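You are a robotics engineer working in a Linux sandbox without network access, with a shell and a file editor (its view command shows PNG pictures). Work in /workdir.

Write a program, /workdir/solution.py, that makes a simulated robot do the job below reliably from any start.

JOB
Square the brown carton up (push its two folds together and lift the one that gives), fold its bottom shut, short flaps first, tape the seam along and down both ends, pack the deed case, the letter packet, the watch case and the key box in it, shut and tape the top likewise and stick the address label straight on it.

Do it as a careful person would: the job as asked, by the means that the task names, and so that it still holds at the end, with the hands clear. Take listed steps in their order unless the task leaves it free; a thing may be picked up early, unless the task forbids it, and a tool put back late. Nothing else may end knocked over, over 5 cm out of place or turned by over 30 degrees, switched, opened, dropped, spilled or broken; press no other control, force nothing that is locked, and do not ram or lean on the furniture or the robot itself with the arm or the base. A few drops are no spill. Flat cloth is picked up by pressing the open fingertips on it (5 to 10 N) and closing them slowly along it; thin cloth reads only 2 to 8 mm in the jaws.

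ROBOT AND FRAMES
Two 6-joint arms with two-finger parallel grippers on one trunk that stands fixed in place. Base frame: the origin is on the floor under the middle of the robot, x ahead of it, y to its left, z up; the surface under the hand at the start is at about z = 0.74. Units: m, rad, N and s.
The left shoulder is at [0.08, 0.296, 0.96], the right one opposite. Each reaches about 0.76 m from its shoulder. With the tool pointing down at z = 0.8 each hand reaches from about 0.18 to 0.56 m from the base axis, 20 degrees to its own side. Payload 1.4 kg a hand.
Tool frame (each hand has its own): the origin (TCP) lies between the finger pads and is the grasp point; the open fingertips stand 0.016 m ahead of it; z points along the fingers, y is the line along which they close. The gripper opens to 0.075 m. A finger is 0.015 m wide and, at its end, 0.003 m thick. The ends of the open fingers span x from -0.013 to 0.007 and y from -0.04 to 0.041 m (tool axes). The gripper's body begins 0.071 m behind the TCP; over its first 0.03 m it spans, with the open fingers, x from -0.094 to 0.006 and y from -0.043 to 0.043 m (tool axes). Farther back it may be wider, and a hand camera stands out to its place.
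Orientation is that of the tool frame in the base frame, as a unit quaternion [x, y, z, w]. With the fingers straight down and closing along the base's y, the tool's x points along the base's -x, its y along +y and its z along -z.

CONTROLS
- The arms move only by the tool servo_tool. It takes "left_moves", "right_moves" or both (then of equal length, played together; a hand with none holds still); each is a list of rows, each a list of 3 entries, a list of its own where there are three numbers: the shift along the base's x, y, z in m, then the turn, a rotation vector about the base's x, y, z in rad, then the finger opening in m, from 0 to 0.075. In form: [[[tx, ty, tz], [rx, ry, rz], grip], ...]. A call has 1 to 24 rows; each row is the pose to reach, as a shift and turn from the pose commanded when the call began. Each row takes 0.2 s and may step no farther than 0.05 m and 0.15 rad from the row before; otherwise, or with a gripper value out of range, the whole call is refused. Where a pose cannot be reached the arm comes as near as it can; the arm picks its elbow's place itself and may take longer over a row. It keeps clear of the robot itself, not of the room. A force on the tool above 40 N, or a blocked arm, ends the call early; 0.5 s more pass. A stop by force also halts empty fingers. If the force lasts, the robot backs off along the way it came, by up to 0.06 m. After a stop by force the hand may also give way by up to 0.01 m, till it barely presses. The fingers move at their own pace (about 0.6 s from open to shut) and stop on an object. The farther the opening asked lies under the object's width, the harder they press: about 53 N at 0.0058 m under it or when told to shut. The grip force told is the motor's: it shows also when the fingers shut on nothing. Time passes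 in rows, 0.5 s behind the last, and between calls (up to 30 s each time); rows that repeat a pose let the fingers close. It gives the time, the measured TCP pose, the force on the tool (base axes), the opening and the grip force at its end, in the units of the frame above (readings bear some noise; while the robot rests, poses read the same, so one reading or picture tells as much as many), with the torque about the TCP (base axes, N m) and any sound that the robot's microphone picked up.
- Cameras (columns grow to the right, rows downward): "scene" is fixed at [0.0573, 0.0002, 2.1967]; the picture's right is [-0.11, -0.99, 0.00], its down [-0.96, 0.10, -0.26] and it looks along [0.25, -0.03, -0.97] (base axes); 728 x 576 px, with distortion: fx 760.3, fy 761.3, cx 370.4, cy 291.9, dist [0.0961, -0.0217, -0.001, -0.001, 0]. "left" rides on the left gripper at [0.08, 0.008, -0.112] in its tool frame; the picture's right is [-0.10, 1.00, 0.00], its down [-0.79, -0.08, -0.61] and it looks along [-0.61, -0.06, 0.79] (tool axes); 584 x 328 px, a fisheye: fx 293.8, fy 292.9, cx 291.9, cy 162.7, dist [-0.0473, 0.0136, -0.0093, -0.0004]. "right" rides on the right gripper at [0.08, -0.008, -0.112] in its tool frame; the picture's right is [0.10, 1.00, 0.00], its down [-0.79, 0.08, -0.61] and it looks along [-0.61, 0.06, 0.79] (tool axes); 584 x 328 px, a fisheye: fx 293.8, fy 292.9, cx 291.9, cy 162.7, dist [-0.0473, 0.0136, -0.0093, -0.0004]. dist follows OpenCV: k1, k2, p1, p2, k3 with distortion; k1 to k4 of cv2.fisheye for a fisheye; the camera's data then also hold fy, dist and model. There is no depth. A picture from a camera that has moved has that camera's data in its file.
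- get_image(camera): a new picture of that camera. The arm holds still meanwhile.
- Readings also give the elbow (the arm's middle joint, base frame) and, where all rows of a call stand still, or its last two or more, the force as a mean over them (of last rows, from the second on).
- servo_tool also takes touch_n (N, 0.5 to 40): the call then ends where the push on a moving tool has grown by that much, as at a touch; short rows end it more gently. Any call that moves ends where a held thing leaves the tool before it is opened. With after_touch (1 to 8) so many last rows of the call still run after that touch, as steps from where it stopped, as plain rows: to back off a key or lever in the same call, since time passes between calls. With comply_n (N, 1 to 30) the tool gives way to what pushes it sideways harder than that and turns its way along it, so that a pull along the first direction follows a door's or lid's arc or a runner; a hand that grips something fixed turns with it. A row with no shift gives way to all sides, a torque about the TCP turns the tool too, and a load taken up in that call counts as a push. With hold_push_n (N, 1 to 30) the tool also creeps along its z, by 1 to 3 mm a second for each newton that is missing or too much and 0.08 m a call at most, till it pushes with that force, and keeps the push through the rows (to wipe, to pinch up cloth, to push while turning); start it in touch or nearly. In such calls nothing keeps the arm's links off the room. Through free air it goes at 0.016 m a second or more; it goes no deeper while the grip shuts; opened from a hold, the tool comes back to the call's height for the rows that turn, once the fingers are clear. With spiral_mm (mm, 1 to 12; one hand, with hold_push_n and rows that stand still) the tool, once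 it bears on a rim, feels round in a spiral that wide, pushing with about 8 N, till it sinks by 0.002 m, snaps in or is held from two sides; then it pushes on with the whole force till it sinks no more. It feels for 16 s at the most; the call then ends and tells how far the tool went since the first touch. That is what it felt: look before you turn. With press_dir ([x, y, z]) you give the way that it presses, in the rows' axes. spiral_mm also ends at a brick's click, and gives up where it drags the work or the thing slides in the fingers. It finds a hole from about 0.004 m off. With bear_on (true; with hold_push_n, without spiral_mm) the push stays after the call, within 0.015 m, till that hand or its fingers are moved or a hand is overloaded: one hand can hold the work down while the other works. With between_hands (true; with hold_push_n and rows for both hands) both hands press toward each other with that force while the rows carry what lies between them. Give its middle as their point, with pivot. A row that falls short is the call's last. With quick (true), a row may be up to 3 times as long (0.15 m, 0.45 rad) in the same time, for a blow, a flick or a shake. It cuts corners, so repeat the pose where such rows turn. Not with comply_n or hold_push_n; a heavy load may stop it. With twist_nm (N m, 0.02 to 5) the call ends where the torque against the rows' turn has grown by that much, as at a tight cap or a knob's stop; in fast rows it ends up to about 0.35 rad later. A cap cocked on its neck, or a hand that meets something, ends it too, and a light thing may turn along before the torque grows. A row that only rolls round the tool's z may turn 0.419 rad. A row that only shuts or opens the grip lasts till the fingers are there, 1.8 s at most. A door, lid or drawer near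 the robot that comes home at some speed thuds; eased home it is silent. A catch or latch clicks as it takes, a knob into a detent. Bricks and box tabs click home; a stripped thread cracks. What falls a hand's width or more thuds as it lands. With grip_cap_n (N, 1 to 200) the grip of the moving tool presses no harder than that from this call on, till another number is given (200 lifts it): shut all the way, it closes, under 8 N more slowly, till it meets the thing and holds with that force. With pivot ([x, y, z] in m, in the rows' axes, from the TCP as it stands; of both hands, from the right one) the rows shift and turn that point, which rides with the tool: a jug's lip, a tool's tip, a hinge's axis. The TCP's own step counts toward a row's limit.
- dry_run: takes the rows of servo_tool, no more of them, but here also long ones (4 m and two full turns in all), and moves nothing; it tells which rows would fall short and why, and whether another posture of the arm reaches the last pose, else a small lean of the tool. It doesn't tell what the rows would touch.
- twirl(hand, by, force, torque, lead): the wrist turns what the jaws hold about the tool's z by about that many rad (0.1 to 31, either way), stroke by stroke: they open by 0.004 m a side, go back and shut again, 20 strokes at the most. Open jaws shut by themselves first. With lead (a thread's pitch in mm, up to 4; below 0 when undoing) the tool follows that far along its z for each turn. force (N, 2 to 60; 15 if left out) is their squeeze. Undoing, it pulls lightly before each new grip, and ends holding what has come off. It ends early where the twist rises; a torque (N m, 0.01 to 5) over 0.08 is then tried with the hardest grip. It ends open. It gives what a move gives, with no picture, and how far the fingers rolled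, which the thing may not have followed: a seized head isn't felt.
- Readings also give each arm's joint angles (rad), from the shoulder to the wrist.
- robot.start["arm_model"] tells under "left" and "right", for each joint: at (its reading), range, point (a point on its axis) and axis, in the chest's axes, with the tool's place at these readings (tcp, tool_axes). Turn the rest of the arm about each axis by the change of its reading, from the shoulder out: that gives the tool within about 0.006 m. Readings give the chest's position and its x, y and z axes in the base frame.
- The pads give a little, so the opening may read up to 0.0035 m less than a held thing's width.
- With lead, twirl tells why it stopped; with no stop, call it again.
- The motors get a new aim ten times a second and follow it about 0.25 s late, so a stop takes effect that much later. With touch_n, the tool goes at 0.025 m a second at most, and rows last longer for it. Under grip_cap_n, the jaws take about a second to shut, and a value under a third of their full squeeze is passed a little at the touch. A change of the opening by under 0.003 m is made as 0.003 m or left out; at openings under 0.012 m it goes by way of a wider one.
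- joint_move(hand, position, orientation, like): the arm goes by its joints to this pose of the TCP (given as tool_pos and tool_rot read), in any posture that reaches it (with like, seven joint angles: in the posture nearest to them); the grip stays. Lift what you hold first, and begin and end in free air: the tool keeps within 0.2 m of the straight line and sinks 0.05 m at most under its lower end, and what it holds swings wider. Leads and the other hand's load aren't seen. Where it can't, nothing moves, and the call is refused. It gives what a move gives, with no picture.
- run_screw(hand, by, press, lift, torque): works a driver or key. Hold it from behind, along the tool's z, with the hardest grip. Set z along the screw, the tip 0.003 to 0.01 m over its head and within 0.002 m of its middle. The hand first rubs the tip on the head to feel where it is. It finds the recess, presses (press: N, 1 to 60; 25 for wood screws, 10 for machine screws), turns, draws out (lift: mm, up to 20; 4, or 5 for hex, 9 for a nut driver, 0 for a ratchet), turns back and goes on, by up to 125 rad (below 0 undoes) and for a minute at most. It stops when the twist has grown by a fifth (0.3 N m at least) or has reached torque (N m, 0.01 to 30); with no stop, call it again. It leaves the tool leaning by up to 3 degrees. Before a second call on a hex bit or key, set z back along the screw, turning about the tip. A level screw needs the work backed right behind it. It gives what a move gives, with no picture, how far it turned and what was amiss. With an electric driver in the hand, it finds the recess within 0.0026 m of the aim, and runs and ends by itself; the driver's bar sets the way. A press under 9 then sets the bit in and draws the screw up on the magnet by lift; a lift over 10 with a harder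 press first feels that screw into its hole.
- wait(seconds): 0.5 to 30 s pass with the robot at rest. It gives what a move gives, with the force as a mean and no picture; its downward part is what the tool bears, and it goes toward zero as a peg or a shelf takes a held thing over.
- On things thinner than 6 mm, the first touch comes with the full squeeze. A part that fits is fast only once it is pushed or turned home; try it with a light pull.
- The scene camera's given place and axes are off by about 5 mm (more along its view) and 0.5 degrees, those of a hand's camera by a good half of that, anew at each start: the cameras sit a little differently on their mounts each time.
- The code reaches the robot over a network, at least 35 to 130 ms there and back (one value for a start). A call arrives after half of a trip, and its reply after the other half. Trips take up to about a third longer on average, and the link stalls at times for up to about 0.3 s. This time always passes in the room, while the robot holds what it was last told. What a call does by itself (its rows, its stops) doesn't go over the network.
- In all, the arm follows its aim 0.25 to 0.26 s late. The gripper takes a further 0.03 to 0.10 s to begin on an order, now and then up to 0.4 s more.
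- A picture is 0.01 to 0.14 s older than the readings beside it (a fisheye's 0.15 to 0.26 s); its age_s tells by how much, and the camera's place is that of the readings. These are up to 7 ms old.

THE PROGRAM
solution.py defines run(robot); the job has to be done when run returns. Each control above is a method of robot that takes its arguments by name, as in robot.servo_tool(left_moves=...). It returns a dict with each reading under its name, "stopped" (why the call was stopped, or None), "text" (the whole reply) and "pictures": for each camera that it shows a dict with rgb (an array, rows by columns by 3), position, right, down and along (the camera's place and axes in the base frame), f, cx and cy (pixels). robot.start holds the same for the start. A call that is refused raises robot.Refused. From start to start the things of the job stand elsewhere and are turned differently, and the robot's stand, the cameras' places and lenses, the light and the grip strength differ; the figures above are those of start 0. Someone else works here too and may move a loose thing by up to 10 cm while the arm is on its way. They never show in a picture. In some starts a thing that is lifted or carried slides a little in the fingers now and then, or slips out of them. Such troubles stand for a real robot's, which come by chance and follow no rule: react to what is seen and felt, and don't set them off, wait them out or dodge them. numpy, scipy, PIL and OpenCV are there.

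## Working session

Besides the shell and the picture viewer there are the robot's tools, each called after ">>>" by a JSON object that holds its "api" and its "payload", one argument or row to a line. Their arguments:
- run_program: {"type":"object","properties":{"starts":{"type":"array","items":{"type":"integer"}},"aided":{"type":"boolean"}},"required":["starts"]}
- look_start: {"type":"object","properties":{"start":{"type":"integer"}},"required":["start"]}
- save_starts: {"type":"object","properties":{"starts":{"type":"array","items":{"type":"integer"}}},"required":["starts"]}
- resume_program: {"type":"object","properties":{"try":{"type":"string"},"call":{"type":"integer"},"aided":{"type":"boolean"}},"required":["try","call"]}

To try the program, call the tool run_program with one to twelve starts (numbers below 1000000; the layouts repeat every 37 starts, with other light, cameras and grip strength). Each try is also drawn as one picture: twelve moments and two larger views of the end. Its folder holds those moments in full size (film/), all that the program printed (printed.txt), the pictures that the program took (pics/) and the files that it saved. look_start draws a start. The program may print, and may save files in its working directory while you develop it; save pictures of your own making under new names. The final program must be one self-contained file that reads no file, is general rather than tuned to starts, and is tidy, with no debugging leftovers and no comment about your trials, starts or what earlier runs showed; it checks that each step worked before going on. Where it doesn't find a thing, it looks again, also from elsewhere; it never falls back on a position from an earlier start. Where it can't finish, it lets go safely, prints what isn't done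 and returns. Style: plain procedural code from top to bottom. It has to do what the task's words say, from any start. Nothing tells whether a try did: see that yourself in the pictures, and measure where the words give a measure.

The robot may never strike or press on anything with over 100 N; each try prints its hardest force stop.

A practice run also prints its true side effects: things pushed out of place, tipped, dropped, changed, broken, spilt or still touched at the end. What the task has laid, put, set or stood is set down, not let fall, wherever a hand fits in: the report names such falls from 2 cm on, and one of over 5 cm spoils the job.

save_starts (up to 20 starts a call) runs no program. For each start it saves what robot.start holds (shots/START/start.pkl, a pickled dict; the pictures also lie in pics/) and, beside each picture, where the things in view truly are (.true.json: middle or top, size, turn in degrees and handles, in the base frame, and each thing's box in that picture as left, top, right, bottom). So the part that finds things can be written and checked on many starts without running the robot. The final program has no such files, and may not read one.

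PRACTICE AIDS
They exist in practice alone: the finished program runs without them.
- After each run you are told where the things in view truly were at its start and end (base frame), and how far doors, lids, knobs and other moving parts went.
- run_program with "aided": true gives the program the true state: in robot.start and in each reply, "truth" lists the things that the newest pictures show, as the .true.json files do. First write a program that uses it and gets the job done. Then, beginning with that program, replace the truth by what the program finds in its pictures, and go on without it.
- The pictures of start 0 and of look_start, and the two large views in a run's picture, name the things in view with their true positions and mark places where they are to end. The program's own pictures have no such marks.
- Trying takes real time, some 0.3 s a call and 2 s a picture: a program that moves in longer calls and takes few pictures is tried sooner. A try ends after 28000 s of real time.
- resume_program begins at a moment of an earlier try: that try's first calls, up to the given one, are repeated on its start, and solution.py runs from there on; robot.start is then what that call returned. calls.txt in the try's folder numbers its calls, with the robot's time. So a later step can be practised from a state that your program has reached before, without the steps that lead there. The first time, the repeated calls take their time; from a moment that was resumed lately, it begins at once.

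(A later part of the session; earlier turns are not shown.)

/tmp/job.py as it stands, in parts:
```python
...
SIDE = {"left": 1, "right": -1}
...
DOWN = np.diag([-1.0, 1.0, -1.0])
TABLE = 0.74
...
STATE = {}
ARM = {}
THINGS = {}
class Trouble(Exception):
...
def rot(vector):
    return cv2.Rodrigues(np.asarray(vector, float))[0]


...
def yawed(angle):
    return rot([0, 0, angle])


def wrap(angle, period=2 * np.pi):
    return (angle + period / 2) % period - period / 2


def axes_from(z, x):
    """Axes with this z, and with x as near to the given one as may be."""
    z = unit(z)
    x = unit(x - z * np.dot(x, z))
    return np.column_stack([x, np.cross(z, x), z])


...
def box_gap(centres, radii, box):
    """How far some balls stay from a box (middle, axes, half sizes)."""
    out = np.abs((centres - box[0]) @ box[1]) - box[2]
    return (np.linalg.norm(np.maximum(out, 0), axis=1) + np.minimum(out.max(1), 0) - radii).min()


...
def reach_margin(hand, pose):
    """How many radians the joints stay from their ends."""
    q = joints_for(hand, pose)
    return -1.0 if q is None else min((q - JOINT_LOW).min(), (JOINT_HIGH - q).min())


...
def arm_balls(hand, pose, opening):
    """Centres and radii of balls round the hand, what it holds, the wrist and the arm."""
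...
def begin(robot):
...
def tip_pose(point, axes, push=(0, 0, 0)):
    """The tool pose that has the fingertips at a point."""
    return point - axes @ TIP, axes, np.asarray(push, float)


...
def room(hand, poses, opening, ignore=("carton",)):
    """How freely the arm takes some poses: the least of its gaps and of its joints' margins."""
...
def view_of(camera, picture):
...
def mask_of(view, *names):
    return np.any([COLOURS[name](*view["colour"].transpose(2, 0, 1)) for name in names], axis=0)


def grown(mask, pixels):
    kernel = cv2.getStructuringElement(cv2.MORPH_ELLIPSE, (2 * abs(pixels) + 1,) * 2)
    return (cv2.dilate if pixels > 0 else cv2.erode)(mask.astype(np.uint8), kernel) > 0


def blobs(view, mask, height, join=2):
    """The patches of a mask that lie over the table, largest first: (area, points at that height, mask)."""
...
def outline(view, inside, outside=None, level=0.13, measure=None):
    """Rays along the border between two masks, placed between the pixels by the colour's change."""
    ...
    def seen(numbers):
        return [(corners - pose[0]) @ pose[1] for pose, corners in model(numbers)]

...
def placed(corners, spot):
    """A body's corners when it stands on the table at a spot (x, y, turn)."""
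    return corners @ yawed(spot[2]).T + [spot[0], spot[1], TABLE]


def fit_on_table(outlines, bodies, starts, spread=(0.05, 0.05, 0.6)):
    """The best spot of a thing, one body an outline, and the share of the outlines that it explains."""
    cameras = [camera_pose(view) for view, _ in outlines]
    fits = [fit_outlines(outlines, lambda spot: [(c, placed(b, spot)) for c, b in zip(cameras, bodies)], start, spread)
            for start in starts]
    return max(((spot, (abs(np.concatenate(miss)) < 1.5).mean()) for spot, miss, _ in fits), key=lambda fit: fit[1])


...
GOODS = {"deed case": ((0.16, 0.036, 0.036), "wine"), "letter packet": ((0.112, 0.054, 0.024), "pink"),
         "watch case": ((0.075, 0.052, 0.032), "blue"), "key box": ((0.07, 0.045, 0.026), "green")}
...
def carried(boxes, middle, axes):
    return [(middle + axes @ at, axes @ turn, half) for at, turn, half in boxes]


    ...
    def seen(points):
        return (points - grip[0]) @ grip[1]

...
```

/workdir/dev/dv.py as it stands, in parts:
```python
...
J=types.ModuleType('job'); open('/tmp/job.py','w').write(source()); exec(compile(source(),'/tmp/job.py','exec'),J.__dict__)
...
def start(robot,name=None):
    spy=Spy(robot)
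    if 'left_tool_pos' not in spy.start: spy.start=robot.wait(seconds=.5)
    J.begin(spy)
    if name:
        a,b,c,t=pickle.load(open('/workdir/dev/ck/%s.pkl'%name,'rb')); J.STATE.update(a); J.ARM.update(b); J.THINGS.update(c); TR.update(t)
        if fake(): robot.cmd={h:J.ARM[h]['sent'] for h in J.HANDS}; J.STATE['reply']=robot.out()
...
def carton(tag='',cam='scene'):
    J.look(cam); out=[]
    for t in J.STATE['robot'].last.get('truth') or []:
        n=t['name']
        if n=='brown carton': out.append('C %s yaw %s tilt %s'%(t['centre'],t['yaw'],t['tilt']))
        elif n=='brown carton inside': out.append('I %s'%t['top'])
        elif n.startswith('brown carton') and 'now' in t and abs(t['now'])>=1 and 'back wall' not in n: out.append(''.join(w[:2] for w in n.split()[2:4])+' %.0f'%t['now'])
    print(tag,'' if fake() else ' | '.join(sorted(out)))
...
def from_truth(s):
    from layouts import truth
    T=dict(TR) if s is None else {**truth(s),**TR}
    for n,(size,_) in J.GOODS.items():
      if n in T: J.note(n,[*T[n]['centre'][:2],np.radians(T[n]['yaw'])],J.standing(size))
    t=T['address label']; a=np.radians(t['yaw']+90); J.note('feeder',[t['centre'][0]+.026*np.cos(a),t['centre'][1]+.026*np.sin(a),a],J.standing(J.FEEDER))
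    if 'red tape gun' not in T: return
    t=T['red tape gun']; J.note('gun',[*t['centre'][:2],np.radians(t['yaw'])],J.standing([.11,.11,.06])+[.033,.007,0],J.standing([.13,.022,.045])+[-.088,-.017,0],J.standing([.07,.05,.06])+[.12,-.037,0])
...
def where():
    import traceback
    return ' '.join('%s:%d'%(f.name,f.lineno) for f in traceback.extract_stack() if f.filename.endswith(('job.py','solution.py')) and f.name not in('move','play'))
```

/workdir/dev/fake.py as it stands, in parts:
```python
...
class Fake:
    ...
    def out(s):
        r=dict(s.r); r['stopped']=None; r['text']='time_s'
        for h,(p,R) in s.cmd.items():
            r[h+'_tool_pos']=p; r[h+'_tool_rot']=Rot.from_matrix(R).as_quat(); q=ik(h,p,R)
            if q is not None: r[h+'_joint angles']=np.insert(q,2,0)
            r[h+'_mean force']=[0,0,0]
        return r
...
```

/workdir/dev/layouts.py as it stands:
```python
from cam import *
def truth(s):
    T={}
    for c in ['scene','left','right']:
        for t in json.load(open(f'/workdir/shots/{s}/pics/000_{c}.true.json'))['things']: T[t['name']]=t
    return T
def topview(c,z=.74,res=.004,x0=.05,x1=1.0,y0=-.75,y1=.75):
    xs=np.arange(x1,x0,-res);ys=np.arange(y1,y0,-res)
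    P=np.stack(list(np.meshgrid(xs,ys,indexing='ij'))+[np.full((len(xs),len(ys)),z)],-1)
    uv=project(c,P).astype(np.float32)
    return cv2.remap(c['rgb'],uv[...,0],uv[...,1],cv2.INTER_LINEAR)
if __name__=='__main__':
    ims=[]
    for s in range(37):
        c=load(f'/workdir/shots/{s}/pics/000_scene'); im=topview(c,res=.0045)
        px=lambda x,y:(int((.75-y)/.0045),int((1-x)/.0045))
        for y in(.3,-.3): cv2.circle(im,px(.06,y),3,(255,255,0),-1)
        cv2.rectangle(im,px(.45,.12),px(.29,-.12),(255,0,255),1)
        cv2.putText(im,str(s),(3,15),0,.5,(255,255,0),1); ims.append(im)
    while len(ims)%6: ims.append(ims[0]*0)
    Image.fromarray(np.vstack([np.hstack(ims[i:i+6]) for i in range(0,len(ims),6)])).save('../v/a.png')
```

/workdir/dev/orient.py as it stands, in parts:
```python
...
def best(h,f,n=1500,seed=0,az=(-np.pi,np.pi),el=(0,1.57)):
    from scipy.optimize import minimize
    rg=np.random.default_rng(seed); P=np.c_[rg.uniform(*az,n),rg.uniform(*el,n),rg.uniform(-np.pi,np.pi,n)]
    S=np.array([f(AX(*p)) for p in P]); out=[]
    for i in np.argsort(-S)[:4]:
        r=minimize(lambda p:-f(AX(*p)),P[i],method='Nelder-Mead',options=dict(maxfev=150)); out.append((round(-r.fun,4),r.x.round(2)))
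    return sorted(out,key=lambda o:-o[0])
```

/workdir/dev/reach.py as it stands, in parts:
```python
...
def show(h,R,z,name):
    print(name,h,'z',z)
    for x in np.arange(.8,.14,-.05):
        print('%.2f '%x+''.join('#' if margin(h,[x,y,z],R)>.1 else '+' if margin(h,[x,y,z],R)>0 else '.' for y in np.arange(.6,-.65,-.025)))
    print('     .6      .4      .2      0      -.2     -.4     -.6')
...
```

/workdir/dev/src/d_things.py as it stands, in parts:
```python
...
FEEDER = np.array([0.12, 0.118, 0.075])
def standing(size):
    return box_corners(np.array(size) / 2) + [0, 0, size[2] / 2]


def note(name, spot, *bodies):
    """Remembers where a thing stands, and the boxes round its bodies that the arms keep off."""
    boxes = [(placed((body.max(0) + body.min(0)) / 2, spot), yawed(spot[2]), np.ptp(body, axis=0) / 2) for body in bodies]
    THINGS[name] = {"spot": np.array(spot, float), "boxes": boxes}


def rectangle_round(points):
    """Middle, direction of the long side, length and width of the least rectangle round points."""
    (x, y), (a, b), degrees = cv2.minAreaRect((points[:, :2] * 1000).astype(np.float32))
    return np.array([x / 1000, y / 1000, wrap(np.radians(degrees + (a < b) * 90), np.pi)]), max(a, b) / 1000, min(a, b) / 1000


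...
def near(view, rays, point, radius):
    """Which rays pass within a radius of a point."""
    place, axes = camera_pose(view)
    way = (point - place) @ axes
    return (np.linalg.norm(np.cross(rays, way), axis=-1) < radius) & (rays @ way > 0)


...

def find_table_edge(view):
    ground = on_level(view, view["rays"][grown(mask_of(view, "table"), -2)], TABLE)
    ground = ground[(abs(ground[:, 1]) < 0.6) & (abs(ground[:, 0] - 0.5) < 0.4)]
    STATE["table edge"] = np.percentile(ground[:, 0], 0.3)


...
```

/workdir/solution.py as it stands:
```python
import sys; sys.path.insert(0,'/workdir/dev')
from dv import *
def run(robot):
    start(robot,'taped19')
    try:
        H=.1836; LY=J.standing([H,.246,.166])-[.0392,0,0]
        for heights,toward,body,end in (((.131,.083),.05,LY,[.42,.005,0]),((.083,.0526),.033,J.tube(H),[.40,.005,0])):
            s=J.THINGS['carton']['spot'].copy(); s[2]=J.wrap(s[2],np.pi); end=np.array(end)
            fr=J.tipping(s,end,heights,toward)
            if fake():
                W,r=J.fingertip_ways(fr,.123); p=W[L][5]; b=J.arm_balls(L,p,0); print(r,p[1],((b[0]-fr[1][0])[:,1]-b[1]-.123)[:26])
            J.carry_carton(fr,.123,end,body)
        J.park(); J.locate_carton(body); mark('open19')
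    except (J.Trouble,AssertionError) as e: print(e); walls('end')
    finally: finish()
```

>>> {"api": "resume_program", "payload": {
  "try": "068_start19",
  "call": 223,
  "aided": true
}}

```text
start 19: the program ran to its end; ended at 434 s after 13 calls; force stops 0; side effects: none; picture: runs/070_start19/film.png
truly, at the start (base frame, m): brown carton middle [0.45, 0.122, 0.742], turned -94.0 degrees; deed case middle [0.489, -0.445, 0.758], turned 113.0 degrees; brown carton inside top [0.405, 0.125, 0.823], turned -94.0 degrees; letter packet middle [0.308, 0.481, 0.752], turned 110.0 degrees; watch case middle [0.425, 0.538, 0.756], turned -101.0 degrees; key box middle [0.429, 0.348, 0.753], turned 77.0 degrees; address label middle [0.54, 0.38, 0.815], turned -90.0 degrees; brown carton back bottom flap middle [0.348, -0.031, 0.751], turned to 0.0 degrees (shut 90.0, open 0.0); brown carton front bottom flap middle [0.359, 0.128, 0.742], turned to 0.0 degrees (shut 90.0, open 0.0); brown carton back wall middle [0.439, -0.037, 0.751], turned to 178.0 degrees (shut 90.0, open 0.0); brown carton left bottom flap middle [0.365, 0.168, 0.748], turned to 0.0 degrees (shut 90.0, open 0.0); brown carton left wall middle [0.453, 0.162, 0.748], turned to 2.0 degrees (shut 90.0, open 0.0); label feeder middle [0.566, 0.38, 0.777], turned -90.0 degrees; brown carton back top flap middle [0.53, -0.043, 0.751], turned to 0.0 degrees (shut 90.0, open 0.0); brown carton left top flap middle [0.54, 0.157, 0.748], turned to 0.0 degrees (shut 90.0, open 0.0); brown carton front top flap middle [0.541, 0.116, 0.742], turned to 0.0 degrees (shut 90.0, open 0.0)
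truly, at the end (base frame, m): brown carton middle [0.322, 0.007, 0.792], turned 92.0 degrees; deed case middle [0.489, -0.445, 0.758], turned 113.0 degrees; brown carton inside top [0.404, 0.01, 0.748], turned 92.0 degrees; letter packet middle [0.308, 0.481, 0.752], turned 110.0 degrees; watch case middle [0.425, 0.538, 0.756], turned -101.0 degrees; key box middle [0.429, 0.348, 0.753], turned 77.0 degrees; address label middle [0.54, 0.38, 0.815], turned -90.0 degrees; red tape gun middle [0.304, -0.478, 0.769], turned 66.0 degrees
truly, parts that move: brown carton back bottom flap turns from 90 (shut) to 0 (open) degrees: 0 at the start, 0 to 90.3 on the way, 90.2 at the end; brown carton front bottom flap turns from 90 (shut) to 0 (open) degrees: 0 at the start, 0 to 90.3 on the way, 90.2 at the end; brown carton back wall turns from 90 (shut) to 0 (open) degrees: 178 at the start, 89.7 to 178 on the way, 89.7 at the end; brown carton left bottom flap turns from 90 (shut) to 0 (open) degrees: 0 at the start, 0 to 90 on the way, 89.9 at the end; brown carton left wall turns from 90 (shut) to 0 (open) degrees: 2 at the start, 2 to 90.3 on the way, 90.3 at the end; brown carton back top flap turns from 90 (shut) to 0 (open) degrees: 0 at the start, -0.1 to 0.7 on the way, -0.1 at the end; brown carton left top flap turns from 90 (shut) to 0 (open) degrees: 0 at the start, 0 to 0 on the way, 0 at the end; brown carton front top flap turns from 90 (shut) to 0 (open) degrees: 0 at the start, 0 to 0.5 on the way, 0.5 at the end
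  carton t415 90 [0.423 0.008 0.04 ] 0.99 [  0.804   0.853   9.243 200.   ] true None bb 90
  carton t429 90 [0.399 0.006 0.034] 0.99 [  0.669   1.148   9.322 200.   ] true ([0.404, 0.01, 0.748], 92.0) lb 90 rb 90
  carton t433 90 [0.399 0.009 0.037] 0.99 [  0.701   0.86    8.802 200.   ] true ([0.404, 0.01, 0.748], 92.0)
```

```bash
cd /workdir; cat > /tmp/s4.py <<'E'
import sys; sys.path.insert(0,'/workdir/dev')
from dv import *
import fake as F, itertools
from layouts import truth
J.begin(F.Fake(19))
def grasp(spot,size,flip,tilt,side,yaw,along=0):
    A=J.yawed(spot[2]+np.pi*flip+yaw)
    return J.tip_pose(J.placed(np.array([0,0,.008]),spot)+A@X*along,A@J.rot([side,0,0])@J.rot([0,-tilt,0])@J.DOWN)
for s in range(37):
    J.THINGS.clear(); from_truth(s); J.THINGS.pop('gun',0); out=[]
    for n,(size,_) in J.GOODS.items():
        sp=J.THINGS[n]['spot']; best=None
        for side,yaw in ((0,0),(0,.15),(.2,0),(.2,.15),(.4,.15)):
            C=[(abs(t),h,t) for h in J.HANDS for fl in(0,1) for t in np.arange(-.6,.81,.1) for a in {side,-side} for b in {yaw,-yaw} if J.room(h,[grasp(sp,size,fl,t,a,b)],.075,[k for k in J.GOODS])>.006]
            if C: best=min(C); break
        r=min(np.hypot(sp[0]-.06,abs(sp[1])-.3),9)
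        out.append('%.2f '%r+('%s%5.1f %3s %4s'%(best[1][0],best[2],side or '',yaw or '') if best else ' NONE          '))
    print('%2d'%s,' | '.join(out))
E
python /tmp/s4.py
cat > /tmp/s5.py <<'E'
import sys; sys.path.insert(0,'/workdir/dev')
from dv import *
import fake as F, itertools
from scipy.optimize import differential_evolution as DE
J.begin(F.Fake(19))
def panels(spot,fs,fl):
    B=[]
    for side,d,w,h,f in [(s*X,.0816,.12,.1036,fl) for s in(1,-1)]+[(s*Y,.1216,.08,.0996,fs) for s in(1,-1)]:
        al=Z*np.cos(f)+side*np.sin(f)
        B+=[(side*d+h/2*Z,J.axes_from(side,Z),np.array([h/2,w,.0016])),(side*d+h*Z+.04*al,J.axes_from(side*np.cos(f)-Z*np.sin(f),al),np.array([.04,w,.0016]))]
    return J.carried(B,J.placed(0*Z,spot),J.yawed(spot[2]))
def sc(v,h,x,z,w,fs,fl,show=0):
    y,tilt,yaw,cy,cyaw=v; spot=[.41,cy,cyaw]; s=J.SIDE[h]
    p=J.tip_pose(J.placed(np.array([x,y,z]),spot),J.yawed(cyaw+yaw-s*np.pi/2)@J.rot([0,-tilt,0])@J.DOWN); m=J.reach_margin(h,p)
    if m<.1: return 1-m
    b=J.arm_balls(h,p,w); g=[J.box_gap(*b,B) for B in panels(spot,fs,fl)]
    if show: print(h,x,z,fs,fl,np.round(v,3),'m %.2f'%m,np.round(np.array(g)*1000))
    return -min(g)
for h,x,z,w in ((L,-.025,.022,.064),(L,.025,.022,.064),(R,.025,.03,.046),(L,.025,.056,.055)):
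  for fs,fl in((0,0),(.3,0),(.3,.3)):
    r=DE(sc,[(-.035,.035),(-.4,.5),(-.06,.06),(-.06,.06),(-.01,.01)],args=(h,x,z,w,fs,fl),maxiter=25,seed=0,polish=False); sc(r.x,h,x,z,w,fs,fl,1)
E
python /tmp/s5.py
```

```text
 0 0.39 r -0.0          | 0.21 l -0.0          | 0.46 l -0.0          | 0.34 l -0.0         
 1 0.52 r  0.2          | 0.30 l -0.0          | 0.46 l -0.0          | 0.44 l  0.2         
 2 0.54 r -0.0          | 0.39 l -0.0          | 0.36 l -0.0          | 0.65  NONE          
 3 0.53 r -0.0          | 0.32 l -0.0          | 0.43 l -0.0          | 0.63 l  0.7         
 4 0.46 r -0.0          | 0.42 l -0.0          | 0.51 l -0.0          | 0.27 l -0.0         
 5 0.34 r -0.0          | 0.27 l -0.0          | 0.43 l -0.0          | 0.40 l -0.1         
 6 0.50 r -0.0          | 0.30 l -0.0          | 0.47 l -0.0          | 0.40 l -0.0         
 7 0.50 r  0.1          | 0.41 l -0.0          | 0.43 l -0.0          | 0.58 l  0.5         
 8 0.58 r  0.4          | 0.36 l -0.0          | 0.63 l -0.5 0.2 0.15 | 0.43 l -0.0         
 9 0.48 r -0.0          | 0.38 l -0.0          | 0.40 l -0.0          | 0.69 l  0.8         
10 0.27 r -0.0          | 0.26 l -0.0          | 0.37 l  0.2          | 0.50 l -0.0         
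11 0.59 r  0.4          | 0.33 l -0.0          | 0.42 l -0.0          | 0.44 l -0.0         
12 0.52 r  0.2          | 0.34 l -0.0          | 0.25 l -0.0          | 0.44 l -0.0         
13 0.39 r -0.0          | 0.20 l -0.0          | 0.34 l -0.0          | 0.31 l -0.0         
14 0.38 r -0.0          | 0.25 l -0.0          | 0.35 l -0.0          | 0.65 r  0.7         
15 0.42 r -0.0          | 0.37 l -0.0          | 0.69  NONE           | 0.50 l  0.6         
16 0.41 r -0.0          | 0.29 l -0.0          | 0.37 l -0.0          | 0.25 l -0.0         
17 0.46 r -0.0          | 0.24 l -0.0          | 0.44 l -0.0          | 0.23 l -0.2         
18 0.52 r -0.0          | 0.45 l -0.0          | 0.57 l  0.2 0.2      | 0.33 l -0.0         
19 0.45 r -0.0          | 0.31 l -0.0          | 0.44 l -0.0          | 0.37 l -0.0         
20 0.38 r -0.0          | 0.26 l -0.0          | 0.45 l -0.0          | 0.23 l -0.1         
21 0.37 r -0.0          | 0.34 l -0.0          | 0.48 l -0.0          | 0.42 l  0.1         
22 0.38 r -0.0          | 0.25 l -0.0          | 0.37 l  0.7          | 0.50 l -0.0         
23 0.59 r  0.5          | 0.40 l -0.0          | 0.54 l -0.0          | 0.53 l  0.2         
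24 0.42 r -0.0          | 0.32 l -0.0          | 0.44 l -0.0          | 0.63 l  0.6         
25 0.58 r  0.5          | 0.39 l -0.0          | 0.61 l  0.7          | 0.70  NONE          
26 0.44 r -0.0          | 0.20 l -0.5          | 0.26 l -0.0          | 0.33 l -0.0         
27 0.47 r -0.0          | 0.46 l -0.0          | 0.62 l  0.6          | 0.31 l -0.0         
28 0.44 r -0.0          | 0.29 l -0.0          | 0.39 l -0.0          | 0.35 l -0.0         
29 0.44 r -0.0          | 0.18 l -0.4          | 0.28 l -0.0          | 0.39 l -0.0         
30 0.43 r -0.0          | 0.25 l -0.0          | 0.52 l  0.1          | 0.36 l -0.0         
31 0.49 r  0.1          | 0.31 l -0.0          | 0.41 l -0.0          | 0.56 l  0.4         
32 0.35 r -0.0          | 0.25 l -0.0          | 0.34 l -0.0          | 0.29 l -0.0         
33 0.37 r -0.0          | 0.29 l -0.0          | 0.29 l -0.0          | 0.38 l -0.0         
34 0.50 r  0.1          | 0.31 l -0.0          | 0.46 l -0.0          | 0.61 l -0.3 0.2 0.15
35 0.48 r -0.0          | 0.25 l -0.0          | 0.38 l -0.0          | 0.36 l  0.2         
36 0.42 r -0.0          | 0.27 l -0.0          | 0.38 l -0.0          | 0.36 l -0.0         
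left -0.025 0.022 0 0 [ 0.029 -0.161  0.06   0.055 -0.003] m 0.59 [40. 10. -4.  1. 47. -4. 38. -4.]
left -0.025 0.022 0.3 0 [ 0.033 -0.283  0.06   0.059  0.001] m 0.47 [40. 10. -3.  4. 59. 32. 32. -1.]
left -0.025 0.022 0.3 0.3 [ 0.033 -0.283  0.06   0.059  0.001] m 0.47 [40. 28. -3.  4. 59. 32. 32. -1.]
left 0.025 0.022 0 0 [-0.033  0.185 -0.06  -0.046  0.007] m 0.14 [-5. -5. 41. 42. 29. 11. 10.  8.]
left 0.025 0.022 0.3 0 [-0.021  0.19  -0.06  -0.057  0.007] m 0.18 [-5. -5. 41. 42. 21. 10. 21. 21.]
left 0.025 0.022 0.3 0.3 [ 0.02  -0.146 -0.06  -0.022  0.007] m 0.11 [-4. -4. 40. 43. 49. 23. 31. 11.]
right 0.025 0.03 0 0 [0.034 0.208 0.06  0.05  0.001] m 0.13 [ 4.  4. 51. 51. 15. 10. 32.  9.]
right 0.025 0.03 0.3 0 [ 0.026  0.209  0.06   0.058 -0.001] m 0.15 [ 4.  4. 51. 51. 23. 22. 26. 14.]
right 0.025 0.03 0.3 0.3 [ 0.012 -0.025  0.06   0.013 -0.002] m 0.18 [ 5.  5. 49. 50. 13. 11. 55. 36.]
left 0.025 0.056 0 0 [ 0.001 -0.155 -0.06   0.018 -0.   ] m 0.17 [ 5.  1. 46. 45. 89. 29. 22.  4.]
left 0.025 0.056 0.3 0 [-0.016 -0.188 -0.059  0.036 -0.008] m 0.11 [  4.   1.  45.  44. 102.  74.   4.   2.]
left 0.025 0.056 0.3 0.3 [ 0.017 -0.054 -0.06   0.001  0.008] m 0.32 [ 5.  5. 47. 47. 71. 21. 46. 45.]
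```

```bash
cd /workdir; python - <<'E'
p='dev/src/d_things.py'; s=open(p).read()
s=s.replace('''def find_table_edge(view):''','''def good_outline(view, name):
    """The outline of one of the goods in a view, with a first guess at its spot; None if it does not show."""
    size, colour = GOODS[name]
    own = mask_of(view, colour)
    if colour == "pink":
        patches = blobs(view, grown(own | mask_of(view, "white"), -1), TABLE + size[2], join=1)
        patches = [patch for patch in patches if 0.06 < own[patch[2]].mean() < 0.6]
    else:
        patches = blobs(view, own & grown(grown(own, -1), 3), TABLE + size[2], join=3 if view["camera"] == "scene" else 6)
    for _, points, patch in patches:
        spot, length, width = rectangle_round(points)
        if 0.55 * size[0] < length < size[0] + 0.05 and 0.6 * size[1] < width < size[1] + 0.05:
            return (view, outline(view, grown(patch, 1))), spot
    return None


def find_good(name, views):
    found = [seen for seen in (good_outline(view, name) for view in views) if seen and len(seen[0][1]) > 30]
    if not found:
        return False
    body = standing(GOODS[name][0])
    starts = [spot + [0, 0, turn] for _, spot in found[:1] for turn in (0, 0.8, 1.57, -0.8)]
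    spot, share = fit_on_table([seen for seen, _ in found], [body] * len(found), starts, (0.02, 0.02, 0.6))
    STATE["fit"] = share
    if share > 0.6:
        note(name, spot, body)
    return share > 0.6


def note_gun(spot):
    note("gun", spot, ROLL, HANDLE, standing([0.07, 0.05, 0.06]) + [0.12, -0.037, 0])


def gun_outlines(view):
    """The outlines of the tape gun's roll and handle in a view, with a first guess at its spot."""
    red, tape = mask_of(view, "red"), mask_of(view, "tape")
    patches = blobs(view, grown(red, -1), TABLE + 0.055, join=1)
    ringed = [tape[grown(patch, 7) & ~grown(patch, 4)].mean() > 0.4 for _, _, patch in patches]
    for (_, hub, _), (_, grip, patch) in itertools.product(*([p for p, r in zip(patches, ringed) if r == kind] for kind in (True, False))):
        hub, grip = hub.mean(0), grip.mean(0)
        if 0.08 < np.linalg.norm(hub - grip) < 0.17:
            turn = np.arctan2(hub[1] - grip[1], hub[0] - grip[0]) - 0.195
            spot = np.r_[(hub - yawed(turn) @ ROLL.mean(0))[:2], turn]
            roll = grown(tape, -1) & near(view, view["rays"], placed(ROLL.mean(0), spot), 0.07)
            return [(view, outline(view, grown(mask, 1), level=0.3)) for mask in (roll, patch)], spot
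    return None


def find_gun(views):
    found = [seen for seen in map(gun_outlines, views) if seen and min(len(rays) for _, rays in seen[0]) > 15]
    if not found:
        return False
    spot, share = fit_on_table([one for both, _ in found for one in both], [ROLL, HANDLE] * len(found), [found[0][1]], (0.02, 0.02, 0.2))
    STATE["fit"] = share
    if share > 0.5:
        note_gun(spot)
    return share > 0.5


def label_outline(view):
    pale = (view["colour"][..., 2] > 0.15) & (view["colour"][..., 0] > 0.1) & (abs(view["colour"][..., 1]) < 0.17)
    dark = mask_of(view, "dark")
    for _, points, patch in blobs(view, pale & grown(grown(pale, -1), 2), TABLE + FEEDER[2], join=2):
        spot, length, width = rectangle_round(points)
        whole = cv2.fillConvexPoly(np.zeros(patch.shape, np.uint8), cv2.convexHull(cv2.findNonZero(patch.astype(np.uint8))), 1) > 0
        if abs(length - 0.114) < 0.02 and abs(width - 0.076) < 0.015 and dark[grown(whole, 5) & ~grown(whole, 2)].mean() > 0.25:
            light = np.where(grown(whole, -1), 9, np.exp(view["colour"][..., 2]))
            level = (np.percentile(np.exp(view["colour"][patch, 2]), 75) + np.where(grown(dark, 3), np.median(light[dark]), 1)) / 2
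            return (view, outline(view, whole, ~whole, level, np.minimum(light, 2 * level))), spot
    return None


def find_label(views):
    found = [seen for seen in map(label_outline, views) if seen]
    if not found:
        return False
    body = standing([*LABEL, 0.0002]) + FEEDER * Z
    spot, share = fit_on_table([seen for seen, _ in found], [body] * len(found), [found[0][1]], (0.02, 0.02, 0.2))
    STATE["fit"] = share
    if share > 0.6:
        note("feeder", spot, standing(FEEDER) + 0.026 * X, body)
    return share > 0.6


def find_table_edge(view):''')
s=s.replace('''def note(name, spot''','''LABEL = np.array([0.114, 0.076])
ROLL = np.array([(0.033 + 0.055 * np.cos(a), 0.007 + 0.055 * np.sin(a), z) for a in np.arange(20) * np.pi / 10 for z in (0.008, 0.057)])
HANDLE = standing([0.128, 0.022, 0.03]) + [-0.088, -0.017, 0.014]


def note(name, spot''')
open(p,'w').write(s)
E
cat > dev/t5.py <<'E'
import sys,time,pickle; sys.path.insert(0,'/workdir/dev')
from dv import *
import fake as F
from layouts import truth
for s in (map(int,sys.argv[1:]) if sys.argv[1:] else range(37)):
    f=F.Fake(s); J.STATE.clear(); J.begin(f); v=J.view_of('scene',f.start['pictures']['scene']); J.find_table_edge(v); T=truth(s); E={}; t=time.time()
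    for n in [*J.GOODS,'gun','feeder']:
        J.STATE['fit']=0
        ok=J.find_gun([v]) if n=='gun' else J.find_label([v]) if n=='feeder' else J.find_good(n,[v])
        tr=T.get({'gun':'red tape gun','feeder':'address label'}.get(n,n))
        if ok and tr:
            e=J.THINGS[n]['spot']-[*tr['centre'][:2],rad(tr['yaw']+90*(n=='feeder'))]; e[2]=J.wrap(e[2],np.pi); E[n]=e,J.STATE['fit']
        else: E[n]=(None if not ok else 1),J.STATE['fit']
    m=np.median([e for e,_ in E.values() if e is not None and not np.isscalar(e)],axis=0)*[1,1,0]
    print('%2d'%s,'|'.join(('   --     ' if e is None else '   ok     ' if np.isscalar(e) else '%3.0f%3.0f%4.0f'%tuple((e-m)*[1000,1000,57.3]))+' %.1f'%f for e,f in E.values()),'%.1f'%(time.time()-t))
E
python dev/t5.py
```

```text
 0   5 -3   1 1.0| -1 -3   0 1.0| -1  1   1 1.0|   --      0.0|  8  0   2 0.9|  0  1   1 0.9 0.5
 1  -2  4   0 1.0|   --      0.0|  1 -1  -0 1.0|  0 -1   0 0.9|  2  5   1 1.0| -1  0  -0 1.0 0.4
 2   2  2  -0 1.0| -1  0   2 1.0|  0 -1   0 1.0|  0  1  -0 1.0|   ok      1.0| -1 -1   1 0.9 0.4
 3  -0 -5  -0 1.0|   --      0.0| -2  3   1 1.0|  1 -1   0 1.0|   ok      0.9|  0  1  -0 0.9 0.4
 4  -0  0   1 1.0|  1 -0   0 1.0| -0  0  -1 1.0|  0 -0   1 0.9|  3  3   1 0.9| -0 -0   0 1.0 0.4
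 5  -5  0  -0 1.0|   --      0.0|  1  0   0 1.0| -0 -0  -0 1.0|  1  1   1 1.0|  0 -0  -0 1.0 0.5
 6  -6 -3  -1 0.9|   --      0.0|  1  1  -0 1.0| -1  1  -1 0.9|   --      0.0|  1 -1  -1 1.0 0.4
 7   2  1   0 1.0| -0 -1   0 1.0| -1 -1   0 1.0|  0 -0   0 1.0|  3  5   2 0.9| -1  0  -0 1.0 0.5
 8  -2 -3  -0 1.0| -0  0   0 0.9|  0 -0   0 1.0|  1  0  -1 0.6|  1  1   2 0.9| -0 -1  -0 1.0 0.4
 9   0-11  -0 0.9|   --      0.0| -6  2   1 1.0|  0  0   0 1.0|  5 -4   2 0.9| -4  2  -0 0.9 0.5
10  -1  3   0 1.0|  1 -3  -1 1.0|   --      0.0| -1 -3  -0 1.0|  1  3   1 0.9|   --      0.0 0.4
11  -5 -0   1 1.0|   --      0.0|  0  2   0 1.0| -0  0  -0 1.0|   ok      0.9|  0 -0  -0 1.0 0.4
12  -0  4   0 1.0|  0  0   0 1.0|  0 -0  -0 1.0| -1 -1  -1 1.0|  3  6   1 0.9| -2 -0   0 1.0 0.4
13   8 -2   1 1.0| -1 -0   1 0.9| -3  0   0 1.0|  1  1  -1 1.0|   ok      1.0|   --      0.0 0.5
14   2 -5   2 1.0| -4 -2   0 1.0|-16 11 -89 0.9|  0  0  -1 1.0|  4  1   1 0.7|   --      0.0 0.4
15  -0  2  -0 1.0| -0 -1   0 1.0|  1 -0   1 1.0|  0 -0   0 1.0|  2  3   1 0.9| -1  0   0 1.0 0.5
16   3  0   1 1.0|   --      0.0| -1 -1   1 1.0|  0 -3   0 1.0|  6  3   1 1.0| -2  0   0 0.9 0.4
17   1 -7   1 1.0|  0  0  -0 1.0|   --      0.0| -1  1  -1 1.0|   ok      1.0|   --      0.0 0.4
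18  -5 -0  -1 1.0|  0  0  -0 1.0|  1 -0   1 1.0|  0  1   1 1.0|   ok      0.9| -1  0  -0 1.0 0.5
19   1 -3  -2 0.7| -0 -0  -0 0.9| -0  0  -0 1.0|   --      0.0|   --      0.0|  0  1   0 0.9 0.4
20   9-11   2 1.0| -1 -1   1 0.9| -1  2   1 1.0|   --      0.0|   --      0.0|  1  1   1 1.0 0.4
21  -0 -4   2 0.7|   --      0.0| -0  0  -0 1.0|  0 -0   0 1.0|  3  1   2 1.0|  0  0  -0 1.0 0.4
22  -2 -4  -1 1.0|   --      0.0|  0  2  -0 1.0| -0 -1   0 1.0|   --      0.0|  1  1  -0 1.0 0.4
23 -11  1   0 0.9|  2  0   0 1.0|  3 -0  -0 1.0|  0 -2  -0 1.0| -4  1   0 0.9| -0 -4  -1 1.0 0.5
24  -1  5   1 1.0| -1  1  -1 0.9| -0 -2   1 1.0|  0 -1  -3 1.0|  1  7   2 1.0|  0 -2  -0 1.0 0.4
25  -0 -4  -2 0.6|   --      0.0|  0  2  -0 1.0| -0 -0  -1 0.9|   ok      1.0|  0  0   0 1.0 0.4
26   2  5  -2 0.6|  1  0   0 0.9| -1 -1   0 1.0| -1 -0   0 1.0|   ok      0.9|   --      0.0 0.4
27  -8 -4  -1 1.0|  2  3  -0 1.0|  2  1  -0 1.0| -1  1  -2 0.9| -1 -2   0 1.0|  1 -1  -1 1.0 0.4
28   7 -2   1 1.0| -0 -1   0 1.0|  1  0   1 1.0| -2  0  -0 0.9|   ok      1.0|  0  1   1 1.0 0.4
29   1  5   1 1.0|  1  1  -2 1.0| -1 -1   0 1.0| -1 -2  -1 1.0|  4  6   1 1.0| -1 -1   0 1.0 0.4
30  -4 -5   1 1.0| -5  0  -0 1.0|  0  4   1 1.0|   --      0.0|  0 -3   2 1.0|  1  1   0 0.7 0.4
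31   0  3   0 1.0| -0  0  -0 1.0|  0 -1  -0 1.0|  1  0   1 1.0|   ok      0.9| -0 -1  -0 1.0 0.4
32  -1 -0  -0 1.0|   --      0.0|  2 -1   0 1.0|  0  1   0 0.9|   --      0.0| -0  0   0 0.8 0.4
33  -2 -0   0 1.0|  0  0  -0 1.0|  1 -0   0 1.0| -0  0  -0 1.0| -0  2   2 1.0|  0 -1  -0 1.0 0.4
34   3 -8  -0 1.0|   --      0.0| -5  0   1 1.0|  0  0   1 1.0|  5 -3   2 1.0| -2  1   0 0.8 0.4
35  -3 -2  -1 1.0|   --      0.0|  2 -0   1 1.0|   --      0.0| -1  3   1 0.9|  1  0  -1 0.8 0.4
36   3  2   1 1.0|  0 -1  -0 1.0| -1 -1  -0 1.0| -0 -0  -0 1.0|  5  5   2 0.9| -1  0   0 1.0 0.4
```

```bash
cd /workdir; cat > /tmp/t.py <<'E'
import sys,time,pickle; sys.path.insert(0,'/workdir/dev')
from dv import *
import fake as F, cv2
from PIL import Image
from layouts import truth
ims=[]
for s in (1,3,5,22,25,19):
    f=F.Fake(s); J.STATE.clear(); J.begin(f); pic=f.start['pictures']['scene']; v=J.view_of('scene',pic); J.find_table_edge(v); c=np.array(truth(s)['letter packet']['centre'])
    m=J.near(v,v['rays'],c,.022); i,j=np.argwhere(m).mean(0).astype(int); sl=np.s_[max(0,i-45):i+45,max(0,j-45):j+45]
    print(s,np.percentile(v['colour'][m],[20,50,80],axis=0).T.round(2).tolist(),J.STATE['table edge'])
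    k=np.dstack([J.mask_of(v,n) for n in('pink','white','card')]).astype(np.uint8)*255
    ims.append(np.vstack([cv2.resize(a[sl],(200,200),interpolation=0) for a in(pic['rgb'],k)]))
Image.fromarray(np.hstack(ims)).save('v/a.png')
E
python /tmp/t.py | sed -E 's/([0-9]\.[0-9]{2})[0-9]+/\1/g'
```

```text
1 [[0.25, 0.36, 0.64], [-0.09, -0.01, 0.19], [-0.08, 0.27, 0.35]] 0.29
3 [[0.2, 0.2, 0.21], [0.01, 0.02, 0.02], [0.48, 0.49, 0.49]] 0.28
5 [[0.24, 0.35, 0.57], [-0.06, 0.02, 0.16], [-0.03, 0.25, 0.35]] 0.19
22 [[0.24, 0.35, 0.57], [-0.06, 0.02, 0.18], [0.02, 0.29, 0.4]] 0.18
25 [[0.12, 0.19, 0.43], [-0.04, 0.01, 0.16], [-0.02, 0.24, 0.33]] 0.32
19 [[0.22, 0.29, 0.48], [-0.05, 0.0, 0.13], [0.04, 0.27, 0.37]] 0.23
```

View /workdir/v/a.png

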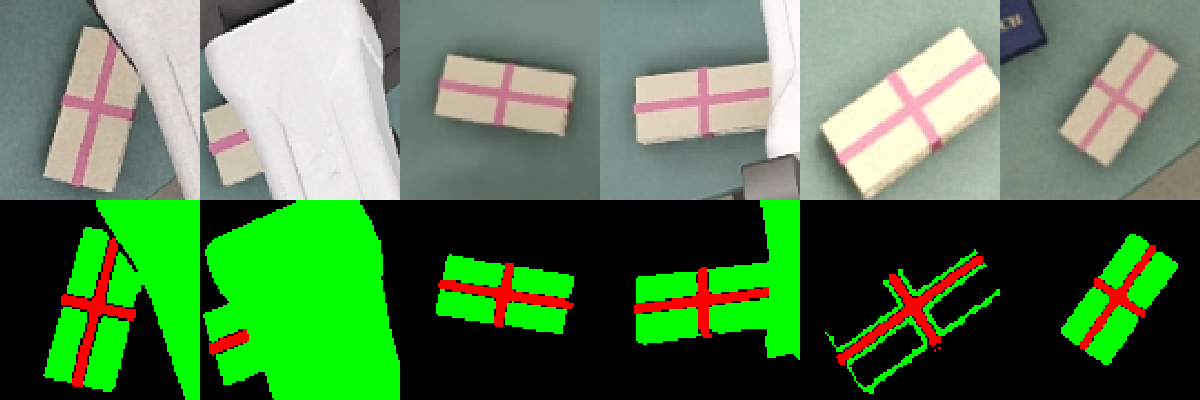

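```bash
cd /workdir; python - <<'E'
p='dev/src/d_things.py'; s=open(p).read()
a=s.index('    if colour == "pink":'); b=s.index('    return None\n',a)
s=s[:a]+'''    for _, points, patch in blobs(view, own & grown(grown(own, -1), 3), TABLE + size[2], join=3 if view["camera"] == "scene" else 6):
        spot, length, width = rectangle_round(points)
        if 0.55 * size[0] < length < size[0] + 0.05 and 0.6 * size[1] < width < size[1] + 0.05:
            if colour == "pink":
                patch = ~grown(mask_of(view, "table"), 2) & near(view, view["rays"], points.mean(0), 0.065)
            return (view, outline(view, grown(patch, 1), level=0.1 if colour == "pink" else 0.14)), spot
'''+s[b:]
open(p,'w').write(s)
E
python dev/t5.py 1 5 6 8 9 11 16 21 22 25 32 34 35
cat > dev/src/h_goods.py <<'E'


# ---------------------------------------------------------------- handling the goods

def on_good(name, spot, grip, above=0.0, roll=0.0):
    """The tool's pose on one of the goods; grip is (turned about, tilt along it, shift along it)."""
    axes = yawed(spot[2] + grip[0])
    point = placed((GOODS[name][0][2] - 0.017 + above) * Z, spot) + axes @ X * grip[2]
    return tip_pose(point, axes @ rot([roll, 0, 0]) @ rot([0, -grip[1], 0]) @ DOWN)


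def carry_good(hand, name, grip):
    """Tells the arm what it holds."""
    size = GOODS[name][0]
    pose = on_good(name, np.zeros(3), grip)
    points = np.array([(x * (size[0] - size[2]), y * (size[1] - size[2]), TABLE + size[2] / 2)
                       for x in (-0.5, 0, 0.5) for y in (-0.5, 0.5)])
    ARM[hand]["held balls"] = np.column_stack([(points - pose[0]) @ pose[1], np.full(6, size[2] / 2)])


def open_carton_boxes(spot):
    """The walls of the open carton, each with its upright flap."""
    return [(placed(side * [0.0816, 0.1216, 0] + 0.092 * Z, spot), yawed(spot[2]) @ axes_from(side, Z), np.array([0.092, width, 0.0016]))
            for side, width in ((X, 0.12), (-X, 0.12), (Y, 0.08), (-Y, 0.08))]


def packing_poses(hand, name, carton, grip, across, floor):
    """From over the open carton down to a good's place in it."""
    s = SIDE[hand]
    turn = wrap(carton[2], np.pi)
    along = 0.15 * grip[1] - 0.003 - grip[2]
    spot = np.r_[(placed(np.array([across, -s * along, 0]), [*carton[:2], turn]))[:2], turn - s * np.pi / 2 - grip[0]]
    return [on_good(name, spot, grip, above, -0.12 * s * np.sign(across)) for above in (0.2, 0.12, floor + 0.015, floor + 0.003)]
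E
cat > /tmp/t.py <<'E'
import sys; sys.path.insert(0,'/workdir/dev')
from dv import *
import fake as F
J.begin(F.Fake(19))
for h,n,ac,fl in ((R,'deed case',.036,.008),(L,'letter packet',-.03,.008),(L,'watch case',-.03,.032),(L,'key box',.036,.044),(R,'deed case',-.036,.008),(L,'letter packet',.03,.008)):
  for c in ([.40,0,0],[.43,0,0],[.42,.08,0],[.40,-.08,0]):
    out=[]
    for t in (.1,.2,.3,.4):
        P=J.packing_poses(h,n,np.array(c),(0,t,0),ac,fl); w=J.GOODS[n][0][1]+.008
        out.append('m %5.2f %5.2f g %3.0f'%(J.reach_margin(h,P[0]),J.reach_margin(h,P[-1]),1000*min(J.box_gap(*J.arm_balls(h,p,w),B) for p in P[1:] for B in J.open_carton_boxes(c))))
    print(n[:4],ac,c,' | '.join(out))
E
python /tmp/t.py
```

```text
 1  -2  4   0 1.0|  0  0  -0 0.8|  1 -1  -0 1.0| -0 -1   0 0.9|  2  5   1 1.0| -1 -0  -0 1.0 0.8
 5  -6 -0  -0 1.0|  0  1   0 0.9|  1  0   0 1.0| -1 -0  -0 1.0|  0  1   1 1.0| -0 -0  -0 1.0 0.7
 6  -6 -3  -1 1.0|   --      0.5|  1  1   0 1.0| -1  1  -1 0.9|   --      0.0|  1 -1  -1 1.0 0.6
 8  -2 -3  -0 1.0| -0 -0   0 0.8|  0  0   0 1.0|  1  1  -1 0.6|  1  2   2 0.9| -0 -1  -0 1.0 0.7
 9   0-11  -0 0.9|   --      0.0| -6  2   1 1.0|  0  0   1 1.0|  5 -4   2 0.9| -4  2  -0 0.9 0.7
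11  -5 -0   1 1.0|   --      0.0|  0  2   0 1.0| -0  0  -0 1.0|   ok      0.9|  0 -0  -0 1.0 0.7
16   3  0   1 1.0|   --      0.0| -1 -1   1 1.0|  0 -3  -1 1.0|  6  3   1 1.0| -2  0   0 0.9 0.7
21  -0 -4   2 0.8|   --      0.0| -0  0  -0 1.0|  0 -0   0 1.0|  3  1   2 1.0|  0  0  -0 1.0 0.7
22  -2 -5  -1 1.0|  0  1  -1 0.9|  1  1  -1 1.0| -0 -1   2 1.0|   --      0.0|  1  0  -0 1.0 0.7
25   0 -4  -2 0.7| -1  2  -0 0.9|  1  2  -0 1.0| -0 -0  -1 0.9|   ok      1.0|  0  0   0 1.0 0.8
32  -2 -0  -0 1.0|   --      0.0|  2 -1   0 1.0|  0  1   0 0.9|   --      0.0| -0  0   0 0.8 0.6
34   3 -8  -0 1.0|   --      0.0| -5  0   1 1.0|  0  0   1 1.0|  5 -3   2 1.0| -2  1   0 0.8 0.7
35  -3 -2  -1 1.0|   --      0.0|  2 -0   1 1.0|   --      0.0| -1  3   1 0.9|  1  0  -1 0.8 0.6
deed 0.036 [0.4, 0, 0] m -1.00  0.24 g -16 | m -1.00  0.36 g -17 | m -1.00  0.48 g -17 | m -1.00  0.59 g -17
deed 0.036 [0.43, 0, 0] m -1.00 -1.00 g -16 | m -1.00 -1.00 g -17 | m -1.00 -1.00 g -17 | m -1.00  0.22 g -17
deed 0.036 [0.42, 0.08, 0] m -1.00 -1.00 g -16 | m -1.00 -1.00 g -17 | m -1.00 -1.00 g -17 | m -1.00 -1.00 g -17
deed 0.036 [0.4, -0.08, 0] m -1.00  0.49 g -16 | m -1.00  0.56 g -17 | m -0.16  0.64 g -17 | m -0.01  0.73 g -17
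lett -0.03 [0.4, 0, 0] m  0.22  0.88 g -19 | m  0.32  0.98 g -20 | m  0.43  1.09 g -20 | m  0.54  1.19 g -20
lett -0.03 [0.43, 0, 0] m  0.14  0.82 g -19 | m  0.25  0.92 g -20 | m  0.36  1.02 g -20 | m  0.47  1.13 g -20
lett -0.03 [0.42, 0.08, 0] m  0.33  1.00 g -19 | m  0.41  1.08 g -20 | m  0.49  1.16 g -20 | m  0.58  1.17 g -20
lett -0.03 [0.4, -0.08, 0] m -1.00  0.64 g -19 | m -1.00  0.76 g -20 | m -1.00  0.84 g -20 | m  0.27  0.91 g -20
watc -0.03 [0.4, 0, 0] m  0.19  0.79 g -18 | m  0.29  0.89 g -19 | m  0.40  0.99 g -19 | m  0.51  1.10 g -19
watc -0.03 [0.43, 0, 0] m  0.10  0.73 g -18 | m  0.21  0.83 g -19 | m  0.32  0.93 g -19 | m  0.44  1.03 g -19
watc -0.03 [0.42, 0.08, 0] m  0.30  0.90 g -18 | m  0.38  0.98 g -19 | m  0.46  1.06 g -19 | m  0.55  1.15 g -19
watc -0.03 [0.4, -0.08, 0] m -1.00  0.55 g -18 | m -1.00  0.67 g -19 | m -1.00  0.80 g -19 | m  0.19  0.88 g -19
key  0.036 [0.4, 0, 0] m -1.00  0.14 g -21 | m -1.00  0.27 g -21 | m -1.00  0.40 g -21 | m -1.00  0.53 g -22
key  0.036 [0.43, 0, 0] m -1.00 -1.00 g -21 | m -1.00 -1.00 g -21 | m -1.00 -1.00 g -21 | m -1.00  0.11 g -22
key  0.036 [0.42, 0.08, 0] m -1.00  0.33 g -21 | m -1.00  0.41 g -21 | m -1.00  0.49 g -21 | m -1.00  0.58 g -22
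key  0.036 [0.4, -0.08, 0] m -1.00 -1.00 g -21 | m -1.00 -1.00 g -21 | m -1.00 -1.00 g -21 | m -1.00 -1.00 g -22
deed -0.036 [0.4, 0, 0] m  0.18  0.86 g -16 | m  0.28  0.96 g -17 | m  0.39  1.06 g -17 | m  0.50  1.17 g -17
deed -0.036 [0.43, 0, 0] m  0.10  0.80 g -16 | m  0.21  0.90 g -17 | m  0.32  1.00 g -17 | m  0.44  1.11 g -17
deed -0.036 [0.42, 0.08, 0] m -1.00  0.57 g -16 | m -1.00  0.67 g -17 | m -1.00  0.75 g -17 | m -1.00  0.83 g -17
deed -0.036 [0.4, -0.08, 0] m  0.32  1.01 g -16 | m  0.40  1.09 g -17 | m  0.48  1.11 g -17 | m  0.57  1.07 g -17
lett 0.03 [0.4, 0, 0] m -1.00  0.32 g -22 | m -1.00  0.43 g -20 | m -1.00  0.55 g -20 | m -1.00  0.66 g -20
lett 0.03 [0.43, 0, 0] m -1.00 -1.00 g -19 | m -1.00 -1.00 g -20 | m -1.00  0.19 g -20 | m -1.00  0.35 g -20
lett 0.03 [0.42, 0.08, 0] m -1.00  0.47 g -23 | m -1.00  0.54 g -20 | m -1.00  0.62 g -20 | m -0.04  0.71 g -20
lett 0.03 [0.4, -0.08, 0] m -1.00 -1.00 g -19 | m -1.00 -1.00 g -20 | m -1.00 -1.00 g -20 | m -1.00 -1.00 g -20
```

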